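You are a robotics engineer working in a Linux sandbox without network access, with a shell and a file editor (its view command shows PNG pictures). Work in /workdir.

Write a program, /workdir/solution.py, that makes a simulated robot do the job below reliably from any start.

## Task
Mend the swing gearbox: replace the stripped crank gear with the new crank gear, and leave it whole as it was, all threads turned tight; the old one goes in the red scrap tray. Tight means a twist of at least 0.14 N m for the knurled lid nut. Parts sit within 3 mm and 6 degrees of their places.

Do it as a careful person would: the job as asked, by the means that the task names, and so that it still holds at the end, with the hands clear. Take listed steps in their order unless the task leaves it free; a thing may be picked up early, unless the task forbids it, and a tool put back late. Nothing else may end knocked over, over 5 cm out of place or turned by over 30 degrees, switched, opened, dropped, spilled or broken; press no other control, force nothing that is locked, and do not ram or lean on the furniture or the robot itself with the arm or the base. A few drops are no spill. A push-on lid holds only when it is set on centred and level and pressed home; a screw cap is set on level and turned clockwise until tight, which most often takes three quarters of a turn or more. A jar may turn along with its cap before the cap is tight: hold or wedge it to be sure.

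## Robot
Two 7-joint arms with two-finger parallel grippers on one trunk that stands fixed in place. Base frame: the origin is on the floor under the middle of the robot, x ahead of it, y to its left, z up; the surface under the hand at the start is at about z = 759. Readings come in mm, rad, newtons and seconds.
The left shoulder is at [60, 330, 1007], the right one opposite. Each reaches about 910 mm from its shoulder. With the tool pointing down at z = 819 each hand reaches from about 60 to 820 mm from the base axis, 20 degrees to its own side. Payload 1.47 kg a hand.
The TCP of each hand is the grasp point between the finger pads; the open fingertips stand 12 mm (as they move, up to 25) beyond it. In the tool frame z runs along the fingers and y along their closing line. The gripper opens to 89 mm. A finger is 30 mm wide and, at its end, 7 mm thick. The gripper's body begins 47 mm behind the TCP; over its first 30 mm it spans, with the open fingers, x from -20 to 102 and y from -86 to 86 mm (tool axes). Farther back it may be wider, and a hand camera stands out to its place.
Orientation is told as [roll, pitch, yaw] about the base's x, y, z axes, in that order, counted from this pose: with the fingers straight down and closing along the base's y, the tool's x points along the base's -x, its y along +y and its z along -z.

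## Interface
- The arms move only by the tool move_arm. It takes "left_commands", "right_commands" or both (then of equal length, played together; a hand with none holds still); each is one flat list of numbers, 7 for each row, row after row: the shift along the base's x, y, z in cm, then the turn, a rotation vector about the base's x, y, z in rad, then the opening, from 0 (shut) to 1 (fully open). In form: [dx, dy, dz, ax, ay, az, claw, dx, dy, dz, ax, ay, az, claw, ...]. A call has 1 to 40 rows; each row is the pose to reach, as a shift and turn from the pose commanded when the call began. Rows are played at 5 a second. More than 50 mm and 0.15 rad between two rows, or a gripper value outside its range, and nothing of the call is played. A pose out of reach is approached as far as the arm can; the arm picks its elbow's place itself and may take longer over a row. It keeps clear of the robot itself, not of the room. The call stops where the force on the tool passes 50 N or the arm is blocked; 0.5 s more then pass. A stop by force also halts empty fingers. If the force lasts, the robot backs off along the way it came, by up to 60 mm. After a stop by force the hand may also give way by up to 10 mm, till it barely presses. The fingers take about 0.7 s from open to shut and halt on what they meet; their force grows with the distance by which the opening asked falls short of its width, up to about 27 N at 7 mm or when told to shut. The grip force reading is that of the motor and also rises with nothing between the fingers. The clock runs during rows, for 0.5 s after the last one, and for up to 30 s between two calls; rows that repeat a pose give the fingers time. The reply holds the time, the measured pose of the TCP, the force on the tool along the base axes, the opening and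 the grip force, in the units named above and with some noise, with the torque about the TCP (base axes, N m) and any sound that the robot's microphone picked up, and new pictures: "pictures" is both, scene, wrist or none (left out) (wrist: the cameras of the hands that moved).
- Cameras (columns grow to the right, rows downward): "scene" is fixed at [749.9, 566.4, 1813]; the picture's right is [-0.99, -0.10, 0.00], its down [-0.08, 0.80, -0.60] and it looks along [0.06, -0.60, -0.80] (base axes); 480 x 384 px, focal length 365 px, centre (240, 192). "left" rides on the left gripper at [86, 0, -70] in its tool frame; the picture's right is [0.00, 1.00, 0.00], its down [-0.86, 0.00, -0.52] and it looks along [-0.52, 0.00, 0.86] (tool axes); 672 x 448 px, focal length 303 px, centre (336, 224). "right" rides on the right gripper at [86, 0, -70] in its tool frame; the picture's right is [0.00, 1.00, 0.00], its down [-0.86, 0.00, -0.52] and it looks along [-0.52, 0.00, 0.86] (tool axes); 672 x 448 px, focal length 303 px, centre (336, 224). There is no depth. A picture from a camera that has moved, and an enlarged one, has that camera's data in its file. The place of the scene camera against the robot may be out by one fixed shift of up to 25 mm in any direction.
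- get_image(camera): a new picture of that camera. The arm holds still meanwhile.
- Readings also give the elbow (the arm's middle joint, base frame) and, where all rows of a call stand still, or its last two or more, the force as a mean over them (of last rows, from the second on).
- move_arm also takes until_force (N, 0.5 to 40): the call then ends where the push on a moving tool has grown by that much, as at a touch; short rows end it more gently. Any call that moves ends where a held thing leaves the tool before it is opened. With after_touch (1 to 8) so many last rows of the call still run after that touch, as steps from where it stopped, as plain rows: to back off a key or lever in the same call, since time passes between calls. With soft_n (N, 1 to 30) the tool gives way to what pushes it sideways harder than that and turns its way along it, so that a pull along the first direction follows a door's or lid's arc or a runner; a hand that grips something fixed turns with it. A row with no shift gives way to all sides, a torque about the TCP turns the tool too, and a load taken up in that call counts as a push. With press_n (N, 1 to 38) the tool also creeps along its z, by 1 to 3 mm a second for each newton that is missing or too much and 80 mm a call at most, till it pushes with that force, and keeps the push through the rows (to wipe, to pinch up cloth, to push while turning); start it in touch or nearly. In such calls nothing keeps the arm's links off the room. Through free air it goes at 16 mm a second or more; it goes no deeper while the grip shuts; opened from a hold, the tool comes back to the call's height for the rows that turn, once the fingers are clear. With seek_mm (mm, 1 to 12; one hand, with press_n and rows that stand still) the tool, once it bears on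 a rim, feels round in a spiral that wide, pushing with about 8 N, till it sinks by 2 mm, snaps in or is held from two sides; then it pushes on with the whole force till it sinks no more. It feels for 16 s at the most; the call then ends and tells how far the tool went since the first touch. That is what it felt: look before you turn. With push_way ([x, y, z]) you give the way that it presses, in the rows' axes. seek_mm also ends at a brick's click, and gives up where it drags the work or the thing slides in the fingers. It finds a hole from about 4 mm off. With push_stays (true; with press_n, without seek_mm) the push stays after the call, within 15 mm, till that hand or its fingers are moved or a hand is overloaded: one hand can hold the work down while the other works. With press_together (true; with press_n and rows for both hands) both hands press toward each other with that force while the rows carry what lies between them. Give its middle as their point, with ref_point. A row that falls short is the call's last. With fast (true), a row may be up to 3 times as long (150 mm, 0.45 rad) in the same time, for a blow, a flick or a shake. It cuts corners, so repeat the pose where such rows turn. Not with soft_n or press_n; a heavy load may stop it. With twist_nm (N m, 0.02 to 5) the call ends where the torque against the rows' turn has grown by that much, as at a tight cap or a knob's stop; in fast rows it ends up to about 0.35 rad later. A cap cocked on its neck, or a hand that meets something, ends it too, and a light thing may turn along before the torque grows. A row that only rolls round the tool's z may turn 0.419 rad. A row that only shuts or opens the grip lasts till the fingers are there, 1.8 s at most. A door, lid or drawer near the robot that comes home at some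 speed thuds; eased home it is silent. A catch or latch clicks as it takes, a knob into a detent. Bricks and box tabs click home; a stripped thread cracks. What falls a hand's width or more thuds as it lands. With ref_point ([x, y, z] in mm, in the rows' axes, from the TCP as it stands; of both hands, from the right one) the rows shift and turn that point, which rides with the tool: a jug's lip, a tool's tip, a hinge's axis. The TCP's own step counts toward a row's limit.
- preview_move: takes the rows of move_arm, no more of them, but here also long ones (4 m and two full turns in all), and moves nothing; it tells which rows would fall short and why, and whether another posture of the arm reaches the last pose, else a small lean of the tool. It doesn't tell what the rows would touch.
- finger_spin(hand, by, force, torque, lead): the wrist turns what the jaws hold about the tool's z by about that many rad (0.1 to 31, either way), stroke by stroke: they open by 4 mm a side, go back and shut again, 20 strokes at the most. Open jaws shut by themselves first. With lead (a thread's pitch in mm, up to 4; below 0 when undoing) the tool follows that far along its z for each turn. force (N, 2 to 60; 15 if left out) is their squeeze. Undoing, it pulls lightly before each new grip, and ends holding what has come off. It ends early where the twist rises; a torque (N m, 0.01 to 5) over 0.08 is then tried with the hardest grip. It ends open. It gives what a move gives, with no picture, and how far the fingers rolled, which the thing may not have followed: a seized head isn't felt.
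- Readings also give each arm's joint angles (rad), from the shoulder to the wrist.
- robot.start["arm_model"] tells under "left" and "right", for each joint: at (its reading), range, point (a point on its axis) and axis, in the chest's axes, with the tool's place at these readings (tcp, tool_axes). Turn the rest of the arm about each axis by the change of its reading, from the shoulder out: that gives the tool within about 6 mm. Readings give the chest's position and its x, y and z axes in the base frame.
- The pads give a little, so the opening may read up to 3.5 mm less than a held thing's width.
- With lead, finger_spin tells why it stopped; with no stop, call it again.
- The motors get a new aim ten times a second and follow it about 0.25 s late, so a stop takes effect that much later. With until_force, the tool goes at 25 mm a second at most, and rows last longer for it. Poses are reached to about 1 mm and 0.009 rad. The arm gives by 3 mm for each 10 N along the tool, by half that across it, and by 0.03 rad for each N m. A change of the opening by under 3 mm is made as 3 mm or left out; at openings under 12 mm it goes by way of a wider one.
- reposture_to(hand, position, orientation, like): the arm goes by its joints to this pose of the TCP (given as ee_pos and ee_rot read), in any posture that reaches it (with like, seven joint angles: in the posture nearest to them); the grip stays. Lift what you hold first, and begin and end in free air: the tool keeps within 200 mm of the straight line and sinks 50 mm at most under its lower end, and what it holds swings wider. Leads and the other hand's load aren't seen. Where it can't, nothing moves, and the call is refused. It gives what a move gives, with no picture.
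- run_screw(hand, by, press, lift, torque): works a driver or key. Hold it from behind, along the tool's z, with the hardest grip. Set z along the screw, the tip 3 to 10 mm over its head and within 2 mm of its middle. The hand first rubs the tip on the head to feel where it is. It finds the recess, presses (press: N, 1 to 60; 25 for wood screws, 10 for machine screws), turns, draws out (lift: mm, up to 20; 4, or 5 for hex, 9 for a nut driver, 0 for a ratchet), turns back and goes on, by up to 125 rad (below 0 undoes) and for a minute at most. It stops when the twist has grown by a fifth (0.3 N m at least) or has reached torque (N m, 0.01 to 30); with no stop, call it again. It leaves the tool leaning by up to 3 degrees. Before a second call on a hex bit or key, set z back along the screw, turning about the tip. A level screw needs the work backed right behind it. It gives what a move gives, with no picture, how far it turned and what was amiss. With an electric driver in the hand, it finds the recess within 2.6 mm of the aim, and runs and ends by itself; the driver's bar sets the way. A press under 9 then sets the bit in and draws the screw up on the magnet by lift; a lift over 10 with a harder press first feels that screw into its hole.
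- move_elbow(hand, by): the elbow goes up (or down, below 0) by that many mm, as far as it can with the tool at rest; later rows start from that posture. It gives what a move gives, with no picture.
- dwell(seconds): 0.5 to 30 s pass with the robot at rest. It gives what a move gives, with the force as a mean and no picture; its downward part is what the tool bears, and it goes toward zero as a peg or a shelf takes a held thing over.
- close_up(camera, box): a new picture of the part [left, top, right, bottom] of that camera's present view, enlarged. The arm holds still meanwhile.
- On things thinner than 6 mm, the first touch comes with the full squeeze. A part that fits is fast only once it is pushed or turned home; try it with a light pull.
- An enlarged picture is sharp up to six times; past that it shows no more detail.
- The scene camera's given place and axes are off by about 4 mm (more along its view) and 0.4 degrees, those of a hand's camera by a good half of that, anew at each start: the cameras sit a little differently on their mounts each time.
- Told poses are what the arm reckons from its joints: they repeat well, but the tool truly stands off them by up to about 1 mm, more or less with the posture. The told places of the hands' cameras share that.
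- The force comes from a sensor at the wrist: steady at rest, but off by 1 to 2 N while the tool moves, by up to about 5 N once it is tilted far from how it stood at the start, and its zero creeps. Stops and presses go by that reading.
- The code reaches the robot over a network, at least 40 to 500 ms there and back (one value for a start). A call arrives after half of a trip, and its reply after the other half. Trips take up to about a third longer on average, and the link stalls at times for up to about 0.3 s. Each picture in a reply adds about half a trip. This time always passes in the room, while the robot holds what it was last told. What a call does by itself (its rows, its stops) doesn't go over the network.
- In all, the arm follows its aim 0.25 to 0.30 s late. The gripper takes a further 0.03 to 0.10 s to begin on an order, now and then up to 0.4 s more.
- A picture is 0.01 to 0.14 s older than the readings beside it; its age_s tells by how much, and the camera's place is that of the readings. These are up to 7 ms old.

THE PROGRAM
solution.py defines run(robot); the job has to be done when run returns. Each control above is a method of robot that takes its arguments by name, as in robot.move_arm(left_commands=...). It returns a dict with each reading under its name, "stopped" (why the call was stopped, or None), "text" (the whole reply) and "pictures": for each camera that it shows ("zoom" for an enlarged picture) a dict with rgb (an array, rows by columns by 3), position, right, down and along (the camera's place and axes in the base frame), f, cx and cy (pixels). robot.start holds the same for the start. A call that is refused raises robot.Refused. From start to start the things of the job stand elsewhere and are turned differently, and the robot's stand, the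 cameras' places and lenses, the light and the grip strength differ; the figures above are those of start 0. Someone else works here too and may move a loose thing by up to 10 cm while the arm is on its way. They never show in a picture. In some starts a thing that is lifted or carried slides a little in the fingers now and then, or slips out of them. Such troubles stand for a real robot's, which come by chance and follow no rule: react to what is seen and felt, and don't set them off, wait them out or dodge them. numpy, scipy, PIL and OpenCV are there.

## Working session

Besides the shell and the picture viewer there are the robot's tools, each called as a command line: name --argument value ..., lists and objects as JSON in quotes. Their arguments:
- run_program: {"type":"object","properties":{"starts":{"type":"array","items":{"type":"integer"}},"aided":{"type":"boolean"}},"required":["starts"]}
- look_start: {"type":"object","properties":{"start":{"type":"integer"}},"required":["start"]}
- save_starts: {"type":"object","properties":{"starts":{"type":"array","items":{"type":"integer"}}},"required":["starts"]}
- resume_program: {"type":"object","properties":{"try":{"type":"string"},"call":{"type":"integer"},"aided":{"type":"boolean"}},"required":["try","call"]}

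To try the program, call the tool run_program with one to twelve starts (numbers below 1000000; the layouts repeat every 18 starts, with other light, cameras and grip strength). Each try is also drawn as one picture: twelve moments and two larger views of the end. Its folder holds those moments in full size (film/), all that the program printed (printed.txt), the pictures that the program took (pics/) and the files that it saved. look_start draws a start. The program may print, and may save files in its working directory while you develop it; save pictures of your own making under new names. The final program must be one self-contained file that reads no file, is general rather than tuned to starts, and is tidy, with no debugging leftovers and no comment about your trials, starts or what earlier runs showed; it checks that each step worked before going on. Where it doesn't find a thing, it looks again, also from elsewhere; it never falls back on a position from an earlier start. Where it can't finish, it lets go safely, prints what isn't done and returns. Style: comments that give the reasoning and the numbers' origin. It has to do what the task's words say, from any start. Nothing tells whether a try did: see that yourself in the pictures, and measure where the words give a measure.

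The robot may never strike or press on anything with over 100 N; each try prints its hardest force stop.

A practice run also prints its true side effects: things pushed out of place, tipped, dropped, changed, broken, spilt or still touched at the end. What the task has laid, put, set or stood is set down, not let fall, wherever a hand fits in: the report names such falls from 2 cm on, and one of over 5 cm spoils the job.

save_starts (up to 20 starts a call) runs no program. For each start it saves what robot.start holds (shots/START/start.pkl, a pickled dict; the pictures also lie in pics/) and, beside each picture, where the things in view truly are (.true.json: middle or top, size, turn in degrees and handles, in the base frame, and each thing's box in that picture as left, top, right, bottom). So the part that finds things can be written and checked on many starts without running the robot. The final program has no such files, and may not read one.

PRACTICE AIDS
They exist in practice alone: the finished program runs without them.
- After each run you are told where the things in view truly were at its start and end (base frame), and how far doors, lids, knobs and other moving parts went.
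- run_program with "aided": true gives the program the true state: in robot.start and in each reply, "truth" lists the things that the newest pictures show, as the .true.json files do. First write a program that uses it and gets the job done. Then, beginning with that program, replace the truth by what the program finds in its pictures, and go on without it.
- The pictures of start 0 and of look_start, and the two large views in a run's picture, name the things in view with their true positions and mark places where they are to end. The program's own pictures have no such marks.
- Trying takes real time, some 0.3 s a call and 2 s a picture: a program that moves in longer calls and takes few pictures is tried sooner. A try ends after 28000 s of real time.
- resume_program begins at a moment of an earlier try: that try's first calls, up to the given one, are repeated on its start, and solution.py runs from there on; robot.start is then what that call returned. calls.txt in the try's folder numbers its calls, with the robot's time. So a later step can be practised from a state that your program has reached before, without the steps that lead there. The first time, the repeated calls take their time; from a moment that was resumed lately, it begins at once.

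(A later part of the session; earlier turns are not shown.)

```bash
cd /workdir && ls && ls runs | tail -8 && cat b.sh && wc -l src/*.py solution.py && diff -r src dev/src_v71 && echo same
```

```text
b.sh
dev
ev.sh
lg.sh
pics
runs
shots
solution.py
src
start0
v
088_start7020
088_start7026
089_start5016
089_start5017
089_start5018
089_start5019
089_start5020
089_start5021
#!/bin/bash
cd /workdir
cat src/[a-e]_*.py "$@" > solution.py && python -c "import ast;ast.parse(open('/workdir/solution.py').read())" && python -m pyflakes solution.py 2>/dev/null; wc -l solution.py
   415 src/a_geometry.py
   317 src/b_vision.py
   158 src/c_bench.py
   211 src/d_arm.py
   801 src/e_job.py
  1993 solution.py
  3895 total
same
```

```bash
cd /workdir && cat runs/089_start5017/printed.txt | tail -60; echo; cat runs/089_start5017/log.txt | tail -40
```

```text
The gearbox is mended.
calls 250 clock 752.2 cpu 27

  #229 preview every row is in reach
  #230 t711.1 r 2r <[ 521.4 -109.4  828.2] yaw -45 lean 0> F [0.2 0.3 0.4] w 21.6 j [-0.01  0.36  0.48  2.05 -0.23  0.79 -1.74] e 258  
  #231 t714.1 r 10r <[ 607.5 -113.7  894. ] yaw -90 lean 0> F [0.2 0.3 0.4] w 21.6 j [ 0.1   0.48  0.33  1.63 -0.17  1.05 -1.08] e 236  
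  > inspect knob <[ 607.5 -113.4  858.9] hd -91 tilt 0.2> [0,0,8] [0.40,0.40,3,0.03,0.03,0] 0.35 
   #232 pic 30
   judge inspect knob 1.34 <[ 607.7 -114.3  860.5] hd -91 tilt 0.0> ERR [-0.29 -1.31 -1.49] 
  < inspect <[ 607.7 -114.3  860.5] hd -91 tilt 0.0> 0.6s ERR [-0.29 -1.31 -1.49]
  #233 t717.4 r 5r <[ 608.1 -113.2  883.1] yaw -90 lean 0> F [0.2 0.2 0.4] w 21.6 j [ 0.1   0.5   0.33  1.64 -0.18  1.03 -1.07] e 234 {'until_force': 3} 
  #234 t719.4 r 8r <[ 608.  -113.6  875.8] yaw -90 lean 0> F [ 0.2 -0.2  0.2] w 21.6 j [ 0.1   0.51  0.33  1.65 -0.18  1.01 -1.07] e 232 {'until_force': 3} ["stopped in row 5 (right hand): the force on the tool changed by as much as was asked; the commanded pose now lies on the row's line, as far along as the tool got"]
  #235 t720.9 r 6r <[ 608.1 -113.5  875.8] yaw -90 lean 0> F [ 0.2 -0.1  0.3] w 21.6 j [ 0.1   0.51  0.33  1.65 -0.18  1.01 -1.07] e 232 {'until_force': 7} ["stopped in row 3 (right hand): the force on the tool changed by as much as was asked; the commanded pose now lies on the row's line, as far along as the tool got"]
  #236 t724.5 r 3r <[ 608.1 -113.5  867.4] yaw -90 lean 0> F [0.3 0.2 1.4] w 21.6 j [ 0.11  0.51  0.33  1.67 -0.19  0.99 -1.07] e 231 {'press_n': 6, 'seek_mm': 3} ['the right tool went since the first touch: [-0.2, -0.3, -8.9]', 'stopped in row 3 (right hand): it sank and bears again, or is held from two sides; the commanded pose is now the measured one']
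  #237 t726.0 r 3r <[ 608.3 -113.5  867.4] yaw -90 lean 0> F [0.4 0.1 0.8] w 21.6 j [ 0.11  0.51  0.33  1.67 -0.19  0.99 -1.07] e 231 {'until_force': 3} ["stopped in row 3 (right hand): the force on the tool changed by as much as was asked; the commanded pose now lies on the row's line, as far along as the tool got"]
  #238 t727.8 r 3r <[ 608.3 -113.5  867.4] yaw -90 lean 0> F [0.1 0.1 0.8] w 21.6 j [ 0.11  0.51  0.33  1.67 -0.19  0.99 -1.07] e 231 {'until_force': 7} ["stopped in row 3 (right hand): the force on the tool changed by as much as was asked; the commanded pose now lies on the row's line, as far along as the tool got"]
 > push_knob 
  #239 t737.0 r 3r <[ 607.4 -114.3  866. ] yaw -90 lean 2> F [0.9 0.1 1.1] w 21.6 j [ 0.09  0.5   0.33  1.7  -0.18  0.94 -1.08] e 234 {'press_n': 15, 'seek_mm': 3} ['the right tool went since the first touch: [-0.6, -0.7, -1.3]', 'heard: snap', 'stopped in row 3 (right hand): it sank and bears again, or is held from two sides; the commanded pose is now the measured one']
 < push_knob True 0.0s 
 > let_go knob <[ 608.3 -113.6  832.7] hd -90 tilt 0.0> 
  #240 t738.8 r 3r <[ 607.4 -114.3  866. ] yaw -90 lean 2> F [0.2 0.2 0.4] w 40.0 j [ 0.09  0.5   0.33  1.7  -0.18  0.94 -1.08] e 234  
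  #241 t740.4 r 3r <[ 606.8 -115.9  910.8] yaw -90 lean 2> F [0.1 0.3 0.3] w 40.0 j [ 0.08  0.44  0.35  1.65 -0.15  1.05 -1.1 ] e 244  
 #242 preview every row is in reach
 #243 t742.2 r 2r <[ 608.3 -113.1  912.8] yaw -90 lean 0> F [ 0.3 -0.1  0.3] w 40.0 j [ 0.1   0.47  0.34  1.6  -0.17  1.1  -1.09] e 239  
 > inspect knob <[ 608.3 -113.6  832.7] hd -90 tilt 0.0> [0,0,8] [0.50,0.50,3,0.04,0.04,0.03] 0.55 
  #244 pic 31
  judge inspect knob 1.74 <[ 608.6 -113.7  832.5] hd -90 tilt 0.4> ERR [ 0.48 -0.78 -0.48] 
 < inspect <[ 608.6 -113.7  832.5] hd -90 tilt 0.4> 0.4s ERR [ 0.48 -0.78 -0.48]
> scrapped 
 #245 preview every row is in reach
 #246 t745.7 r 5r <[548.5  25.6 976. ] yaw -90 lean 0> F [ 0.1 -0.1  0.3] w 88.8 j [ 0.33  0.49  0.4   1.4  -0.2   1.29 -0.82] e 236  
 > inspect stripped crank gear <[548.9  25.4 762.7] hd -90 tilt 0.0> [8,8,0] [2,2,0,0,0,0] 0.95 
  #247 pic 32
  judge inspect stripped crank gear 1.78 <[550.6  26.3 762.7] hd -90 tilt 0.0> ERR [ 1.64  0.33 -0.31] 
 < inspect <[550.6  26.3 762.7] hd -90 tilt 0.0> 0.5s ERR [ 1.64  0.33 -0.31]
 #248 pic 33
 > fit_tray [v] [540.21  21.88 758.7 ] [0.72] 
  judge fit_tray scrap tray 1.50 <[540.3  22.  758.7] hd 41 tilt 0.0> ERR [1.27 0.98 0.2 ] 
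 < fit_tray True 0.4s 
< scrapped True 0.9s 
> withdraw right 
 #249 preview every row is in reach
 #250 t752.2 r 15r <[ 249.9 -419.7 1096.6] yaw -158 lean 0> F [0.4 0.3 0.6] w 88.8 j [-0.2  -0.91 -0.13  2.36 -0.1   1.69 -0.67] e 220  
```

View /workdir/runs/089_start5017/film.png

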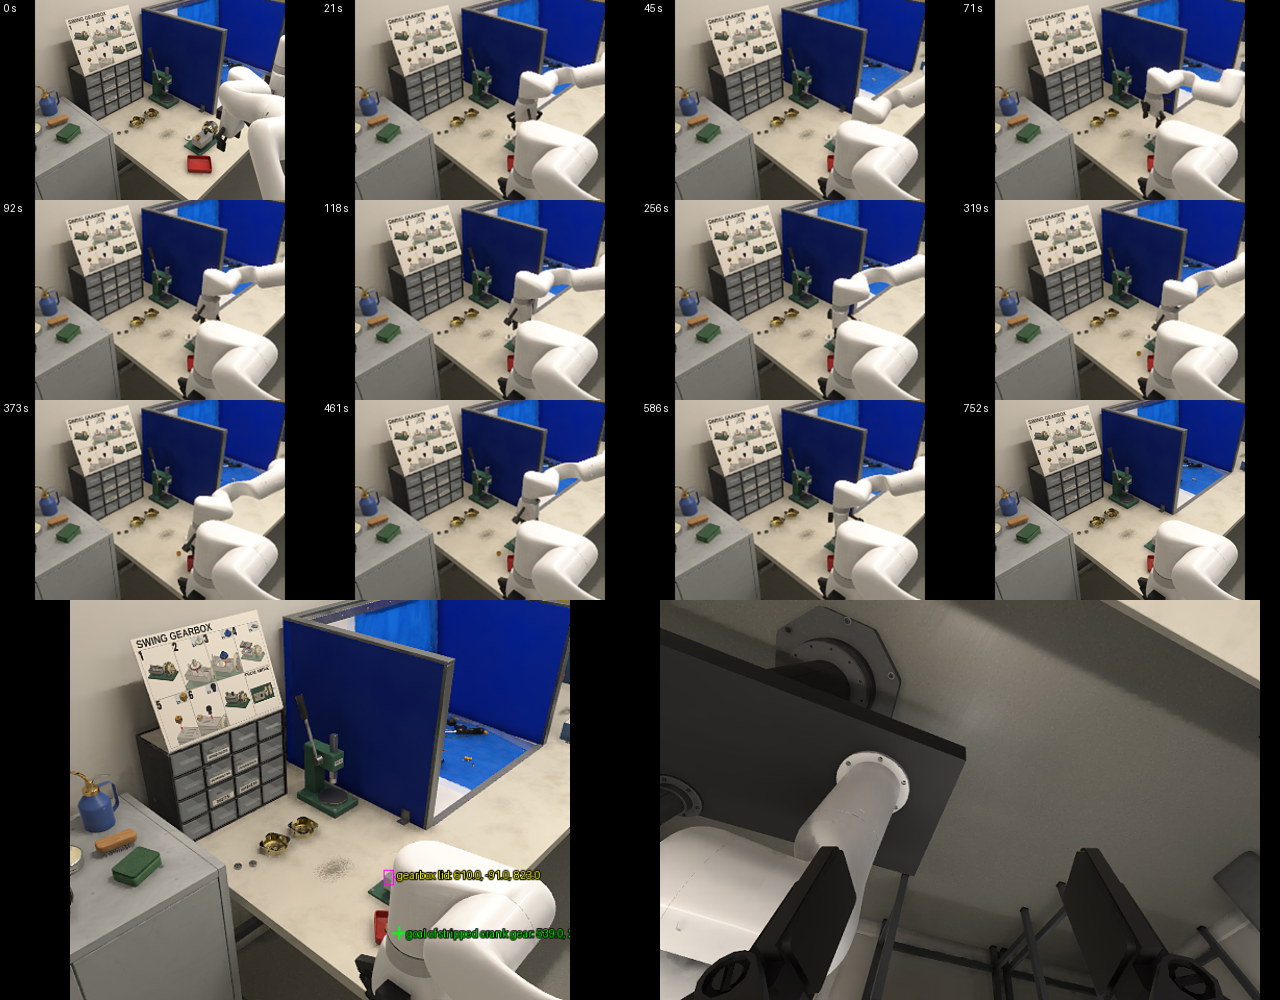

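```bash
cd /workdir && cat src/a_geometry.py
```

```text
"""Mend the swing gearbox: replace its stripped crank gear.

The order is that of the leaflet on the bench: knob, nut, lid, worm wheel and stripped gear come
off, the stripped gear goes into the red tray, then new gear, wheel, lid, nut and knob go on.

One arm does the work. Its hand camera finds each part by fitting the part's outline to the edges
and colours in the pictures. A part is looked at again on the way to every grip, watched while it
is carried and checked once it is fitted. One that was moved or has fallen is searched for, stood
upright within reach (by either arm) and then taken as usual.

Lengths are in mm, angles in rad, forces in N.
"""
import collections
import contextlib
import functools
import itertools
import re

import cv2
import numpy as np
from scipy import ndimage
from scipy.spatial.transform import Rotation


class Setback(Exception):
    """A step did not work, but can be tried again after a new look."""


class Stuck(Exception):
    """The job cannot go on."""


# ---------------------------------------------------------------------------------------------
# Geometry
# ---------------------------------------------------------------------------------------------

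PI = np.pi
X, Y, UP = np.eye(3)
DOWN = np.diag([-1., 1., -1.])  # the tool's axes at zero roll, pitch and yaw


def length(v):
    return np.linalg.norm(v, axis=-1)


def unit(v):
    return v / np.maximum(length(v), 1e-9)[..., None]


def wrap(angle):
    return (angle + PI) % (2 * PI) - PI


def turn(axis, angle=1.):
    """Matrices of turns by angle about axis; without an angle, axis is a rotation vector."""
    vectors = np.asarray(axis, float) * np.asarray(angle, float)[..., None]
    return Rotation.from_rotvec(vectors.reshape(-1, 3)).as_matrix().reshape(vectors.shape + (3,))


def swing(a, b):
    """Rotation vector of the shortest turn from direction a to direction b."""
    return unit(np.cross(a, b)) * np.arccos(np.clip((a * b).sum(-1), -1, 1))[..., None]


def grid(*axes):
    return np.stack(np.meshgrid(*axes, indexing='ij'), -1).reshape(-1, len(axes))


def around(count):
    return np.arange(count) * 2 * PI / count


def peaks(points, scores, apart, count):
    """Indices of the best scoring points that lie at least this far apart."""
    scores, found = np.array(scores, float), []
    while len(found) < count and np.isfinite(scores).any():
        found.append(np.argmax(scores))
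        scores[length(points - points[found[-1]]) < apart] = -np.inf
    return found


def upper_hull(values):
    """Indices of the corners of a string drawn taut over evenly spaced values."""
    corners = [0]
    while corners[-1] < len(values) - 1:
        rises = np.array(values[corners[-1] + 1:]) - values[corners[-1]]
        slopes = rises / np.arange(1, len(rises) + 1)
        corners.append(corners[-1] + 1 + np.flatnonzero(slopes > slopes.max() - .01)[-1])
    return corners


class Pose:
    """A place p and axes R (as columns), or an array of such poses."""

    def __init__(self, p, R=np.eye(3)):
        p = np.asarray(p, float)
        shape = np.broadcast_shapes(p.shape[:-1], R.shape[:-2])
        self.p, self.R = np.broadcast_to(p, shape + (3,)), np.broadcast_to(R, shape + (3, 3))

    def __call__(self, points):
        """Carries a point, or a list of points, from this frame to the outer one."""
        points = np.asarray(points, float)
        if points.ndim == 1:
            return self.p + self.R @ points
        return self.p[..., None, :] + points @ self.R.swapaxes(-1, -2)

    def local(self, points):
        return (points - self.p) @ self.R

    def __mul__(self, other):
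        return Pose(self.p + (self.R @ other.p[..., None])[..., 0], self.R @ other.R)

    def __add__(self, shift):
        return Pose(self.p + shift, self.R)

    def __getitem__(self, index):
        return Pose(self.p[index], self.R[index])

    def inverse(self):
        R = self.R.swapaxes(-1, -2)
        return Pose(-(R @ self.p[..., None])[..., 0], R)

    def about(self, point, R):
        """This pose given the axes R, while its own point stays where it is."""
        return Pose(self(point) - R @ point, R)

    def angle_to(self, other):
        return np.arccos(np.clip(((self.R * other.R).sum((-1, -2)) - 1) / 2, -1, 1))

    @property
    def axis(self):
        return self.R[..., 2]

    @property
    def tilt(self):
        return np.arccos(np.clip(self.R[..., 2, 2], -1, 1))

    @property
    def upright(self):
        return self.tilt < .001

    @property
    def heading(self):
        return np.arctan2(self.R[..., 1, 0], self.R[..., 0, 0])


def circle(radius, z, step, centre=(0, 0)):
    """Points along a level circle, and its direction at each."""
    angles = around(max(10, int(2 * PI * radius / step)))
    x, y = np.cos(angles), np.sin(angles)
    points = np.stack([centre[0] + radius * x, centre[1] + radius * y, z + 0 * x], 1)
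    return points, np.stack([-y, x, 0 * x], 1)


def line(a, b, step):
    """Points along a line, and its direction at each."""
    a, b = np.array(a, float), np.array(b, float)
    count = max(1, int(length(b - a) / step))
    share = (np.arange(count)[:, None] + .5) / count
    return a + share * (b - a), np.tile(unit(b - a), (count, 1))


def skin(low, high, step):
    """Points all over the faces of a block, its corners among them."""
    points = grid(*(np.linspace(a, b, int(np.ceil((b - a) / step)) + 1)
                    for a, b in zip(low, high)))
    return points[((points == low) | (points == high)).any(1)]


class Round:
    """A turned part: its profile (radius, height) from the foot up, the rims that show as edges
    from any side, and the radii at which it has teeth."""

    step = 1.2
    grain = 2.6  # pitch of a search for it: its outline still catches an edge half that far off

    def __init__(self, profile, rims, teeth=()):
        self.profile = np.array([(0, 0), *profile, (0, profile[-1][1])], float)
        self.rims, self.teeth = rims, teeth
        self.radius, self.height = self.profile.max(0)
        self.middle = UP * self.height / 2
        rings = [a + share * (b - a) for a, b in zip(self.profile, self.profile[1:])
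                 for share in np.arange(0, 1, 2.5 / length(b - a))]
        self.points = np.vstack([circle(r, z, 2.5)[0] for r, z in rings])
        # Turned over about its widest part, it looks much the same from above.
        waist = self.profile[self.profile[:, 0] > self.radius - 1, 1].mean()
        self.twins = [Pose(UP * 2 * waist, turn(Y, PI))]

    def covers(self, points):
        radii, heights = self.profile.T
        limit = np.interp(points[..., 2], heights + 1e-4 * np.arange(len(heights)), radii)
        return length(points[..., :2]) < limit - .15

    blocks = covers

    def curves(self, eye):
        """The rims and the silhouette as seen from eye: points, directions, toothed or not."""
        found = [(*circle(r, z, self.step * (1 if r > 4 else .6)), r) for r, z in self.rims]
        distance, bearing = max(length(eye[:2]), 1e-6), np.arctan2(eye[1], eye[0])
        below = PI
        for (r0, z0), (r1, z1) in zip(self.profile, self.profile[1:]):
            # This band of the surface faces the eye within `half` to each side of its bearing.
            offset = r0 * (z1 - z0) + (r1 - r0) * (eye[2] - z0)
            half = np.arccos(np.clip(offset / max(distance * (z1 - z0), 1e-6), -1, 1))
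            if 0 < half < PI:
                for angle in (bearing - half, bearing + half):
                    out = turn(UP, angle) @ X
                    found.append((*line(r0 * out + z0 * UP, r1 * out + z1 * UP, self.step), r0))
            if r0 > 0 and (r0, z0) not in self.rims:
                points, ways = circle(r0, z0, self.step)
                aside = np.arccos(np.clip(points[:, :2] @ eye[:2] / r0 / distance, -1, 1))
                brink = (aside < half) != (aside < below)
                found.append((points[brink], ways[brink], r0))
            below = half
        return [(points, ways, r in self.teeth) for points, ways, r in found]


class Shell:
    """A thin-walled box, open at its top (a tray) or at its foot (a lid)."""

    step = 3.
    grain = 7.

    def __init__(self, size, wall, open_top, holes=()):
        self.size, self.wall = np.array(size, float), wall
        self.open_top, self.holes = open_top, holes
        self.radius, self.height = length(self.size[:2]) / 2, size[2]
        self.middle = UP * self.height / 2
        half = self.size / 2
        points = np.vstack([skin(self.middle - half + inset, self.middle + half - inset, 3)
                            for inset in (0, wall - .01)])
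        self.points = points[~self.hollow(points)]
        # Turned over or end for end, only its holes tell the difference.
        self.twins = [Pose([0, 0, 0]).about(self.middle, turn(axis, PI)) for axis in (X, Y, UP)]

    def hollow(self, points):
        depth = points[..., 2] if self.open_top else self.height - points[..., 2]
        within = (np.abs(points[..., :2]) < self.size[:2] / 2 - self.wall).all(-1)
        return within & (depth > self.wall)

    def covers(self, points):
        return (np.abs(points - self.middle) < self.size / 2 - .15).all(-1)

    def blocks(self, points):
        return self.covers(points) & ~self.hollow(points)

    def curves(self, eye):
        """Its twelve edges, and its holes, sampled densely to give them weight."""
        corners = np.array([[1, 1, 0], [-1, 1, 0], [-1, -1, 0], [1, -1, 0]]) * self.size / 2
        rise = self.height * UP
        found = [line(a, b, self.step) for p, q in zip(corners, np.roll(corners, 1, 0))
                 for a, b in ((p, q), (p + rise, q + rise), (p, p + rise))]
        face = self.height - (self.wall + .4 if eye[2] < self.height else 0)
        found += [circle(r, face, .7, (x, y)) for x, y, r in self.holes]
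        return [(points, ways, False) for points, ways in found]


# ---------------------------------------------------------------------------------------------
# The things of the job
#
# Sizes and places within the gearbox were measured on it with the hand camera. The gearbox frame
# has its origin on the bench under the middle of the lid, x from the nut toward the motor, z up.
# A part's own frame has its origin in the middle of its foot.
# ---------------------------------------------------------------------------------------------

Jaws = collections.namedtuple('Jaws', 'opening width')  # before and after a grip, and during it


class Thing:
    """Something to find. Its colour names an entry of COLOURS, its bulk is a rough radius."""

    def __init__(self, name, colour, bulk, shape):
        self.name, self.colour, self.bulk, self.shape = name, colour, bulk, shape


class Part(Thing):
    """A part of the gearbox.

    seat: where its foot sits in the gearbox. pin: the height of its foot where it meets its pin.
    grip: for the plain grip from above, the TCP's height over the foot, the opening that fits
    into the gearbox beforehand, and the width held.
    holds: where else the pads can bear: a point, the closing line, the width and, for a pinch on
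    a disc's faces, how far from the point its rim is.
    """

    def __init__(self, name, colour, bulk, shape, seat, pin, grip, holds):
        super().__init__(name, colour, bulk, shape)
        self.seat, self.pin, self.holds = np.array(seat, float), pin, holds
        self.grip_height, self.jaws = grip[0], Jaws(*grip[1:])


def crank_gear(name, colour, radius):
    shape = Round([(radius, 0), (radius, 5.8), (6.8, 5.8), (6.8, 26)],
                  [(radius, 0), (radius, 5.8), (6.8, 5.8), (6.8, 26), (2.9, 26), (2.9, 0)],
                  teeth=[radius])
    return Part(name, colour, 15, shape, seat=(-6, -2, 40), pin=61, grip=(38, 28, 13),
                holds=[((0, 0, 19), Y, 13), ((0, 0, 2.9), Y, 40.5), ((0, 0, 13), UP, 26),
                       ((0, 0, 2.9), UP, 5.8, 19)])


KNOB = Part('knob', 'black', 10,
            Round([(7, 0), (7, 12), (11, 15), (11, 25.4), (9.9, 27), (3, 28)], [(7, 0), (2.7, 0)]),
            seat=(21, -2, 74), pin=87, grip=(35, 40, 22),
            holds=[((0, 0, 20.5), Y, 22), ((0, 0, 4), Y, 14), ((0, 0, 14), UP, 28)])
NUT = Part('lid nut', 'brass', 10,
           Round([(6, 0), (6, 7.5), (11, 7.5), (10.75, 20)],
                 [(6, 0), (11, 7.5), (10.75, 20), (2.95, 20), (2.95, 0)]),
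           seat=(-37, 0, 72), pin=81, grip=(32, 36, 21.3),
           holds=[((0, 0, 13.8), Y, 21.3), ((0, 0, 10), UP, 20)])
LID = Part('lid', 'grey', 32,
           Shell((96, 56, 16), 2.4, False, holes=[(-37, 0, 3.2), (21, -2, 3.2)]),
           seat=(0, 0, 56), pin=75, grip=(26, 72, 56),
           holds=[((x, 0, 8), Y, 56) for x in (0, -36, 36)]
           + [((x, y, 8), UP, 16) for x, y in ((0, -24), (0, 24), (-44, 0), (44, 0))]
           + [((x, 0, 1.5), X, 2.4) for x in (-46.8, 46.8)]  # by one wall
           + [((x, y, 1.5), Y, 2.4) for x in (0, -27, 27) for y in (-26.8, 26.8)])
WHEEL = Part('worm wheel', 'blue', 13,
             Round([(7, 0), (7, 8), (16.5, 8), (16.5, 13.6), (6.7, 13.6), (6.7, 26)],
                   [(7, 0), (16.5, 8), (16.5, 13.6), (6.7, 13.6), (6.7, 26), (2.9, 26), (2.9, 0)],
                   teeth=[7, 16.5]),
             seat=(21, -2, 40), pin=87, grip=(42.5, 28, 13),
             holds=[((0, 0, 21), Y, 13), ((0, 0, 10.8), Y, 34), ((0, 0, 2.5), Y, 14),
                    ((0, 0, 13), UP, 26), ((0, 0, 10.8), UP, 5.6, 16)])
OLD_GEAR = crank_gear('stripped crank gear', 'brown', 19.9)
NEW_GEAR = crank_gear('new crank gear', 'white', 19.5)
TRAY = Thing('scrap tray', 'red', 55, Shell((110, 90, 25), 4, True))
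TRAY_FLOOR = 4

# What stays of the gearbox, as blocks (x from, x to, y from, y to, top); later ones win.
HOUSING = [(-62, 130, -40, 63, 8),  # base plate
           *((x, x + 9, y, y + 9, 12) for x in (-58, 117) for y in (-36, 50)),  # its bolts
           (-48, 48, -28, 28, 56), (-45, 45, -25, 25, 40),  # walls and floor of the box
           (8, 45, 13, 22, 55),  # worm
           (48, 62, -2, 36, 68), (62, 130, -22, 56, 95), (130, 150, 12, 22, 56)]  # motor
PINS = [(-37, 0, 81), (-6, -2, 61), (21, -2, 87)]  # stud, crank pin and long shaft, 5 mm thick

# Mean and spread of each colour as (log brightness, log red/green, log blue/green). They are
# taken relative to the bench top, which cancels a camera's gain and colour cast.
COLOURS = [('bench', (-.05, 0, 0), (.25, .012, .018)),
           ('black', (-1.2, -.02, .05), (.35, .05, .06)),
           ('brass', (-.35, .17, -.6), (.45, .07, .18)),
           ('grey', (-.3, -.033, .085), (.45, .02, .025)),
           ('grey', (-.65, -.005, .02), (.18, .02, .03)),  # an upright face, lit by the bench
           ('blue', (-.7, -.32, .5), (.45, .13, .15)),
           ('brown', (-.7, .24, -.34), (.35, .05, .08)),
           ('white', (0, -.017, .04), (.22, .012, .015)),
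           ('green', (-.8, -.24, -.02), (.4, .07, .04)),
           ('red', (-.75, .75, .04), (.45, .2, .09))]


# ---------------------------------------------------------------------------------------------
# The hand, in the tool frame
# ---------------------------------------------------------------------------------------------

OPEN = 88.7


def fingertip(opening):
    """How far the fingertips stand beyond the TCP; they move on arcs (measured by touch)."""
    return np.interp(opening, [0, 12, 30, 40, 56, 66, 89], [24.3, 25.3, 25.1, 24.1, 22, 19.8, 12.3])


def finger_blocks(opening):
    """Opposite corners of the blocks of the finger on the +y side, as the hand camera sees it."""
    inner, tip = opening / 2, fingertip(opening)
    return np.array([[[-14, inner, tip - 50], [14, inner + 9, tip]],
                     [[-10, inner, tip - 50], [10, inner + 12.5, tip - 18]],
                     [[-15, inner, tip - 58], [15, inner + 20, tip - 39]],
                     [[-15, inner, -60], [15, inner + 42, tip - 52]]])


@functools.lru_cache(None)
def hand_points(*openings):
    """Points all over the fingers at these openings, and over body, camera and wrist."""
    finger = [skin(*block, step) for opening in openings
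              for block, step in zip(finger_blocks(opening), (5, 10, 15, 20))]
    body = [skin((-20, -50, -77), (20, 50, -47), 20), skin((20, -25, -100), (102, 25, -47), 20),
            skin((-48, -55, -290), (48, 55, -77), 40)]
    return np.vstack(finger + [points * [1, -1, 1] for points in finger] + body)


class OpenJaws:
    """The edges of the fully open fingers that their camera sees."""

    radius, height, middle = 55, 0, np.zeros(3)
    edges = [((13, 53.65, 11.2), (13, 53.65, -3.8), 1), ((13, 53, 12.16), (13, 48.6, 12.16), .4),
             ((9, 44.4, 9.48), (-10, 44.4, 9.48), 2), ((-13.93, 44.4, 8), (-13.93, 44.4, -22), 2),
             ((10, 56.96, -7), (10, 56.96, -26), 2)]

    def blocks(self, points):
        return np.zeros(points.shape[:-1], bool)

    def curves(self, eye):
        return [(points * side, ways * side, False) for side in ([1, 1, 1], [1, -1, 1])
                for points, ways in (line(*edge) for edge in self.edges)]


def hand_axes(yaw, lean=np.zeros(3)):
    """The tool's axes when it is turned by yaw and then leant by a level rotation vector."""
    return turn(lean) @ turn(UP, yaw) @ DOWN


def yaw_and_lean(tool):
    lean = swing(-UP, tool.axis)
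    return Pose(tool.p, turn(-lean) @ tool.R @ DOWN).heading, lean


def glide(start, goal, sweep, count):
    """Even steps from one pose of the tool to another, while its yaw changes by sweep."""
    (yaw, lean), (_, last_lean) = yaw_and_lean(start), yaw_and_lean(goal)
    return [Pose(start.p + share * (goal.p - start.p),
                 hand_axes(yaw + share * sweep, lean + share * (last_lean - lean)))
            for share in np.arange(1, count + 1) / count]
```

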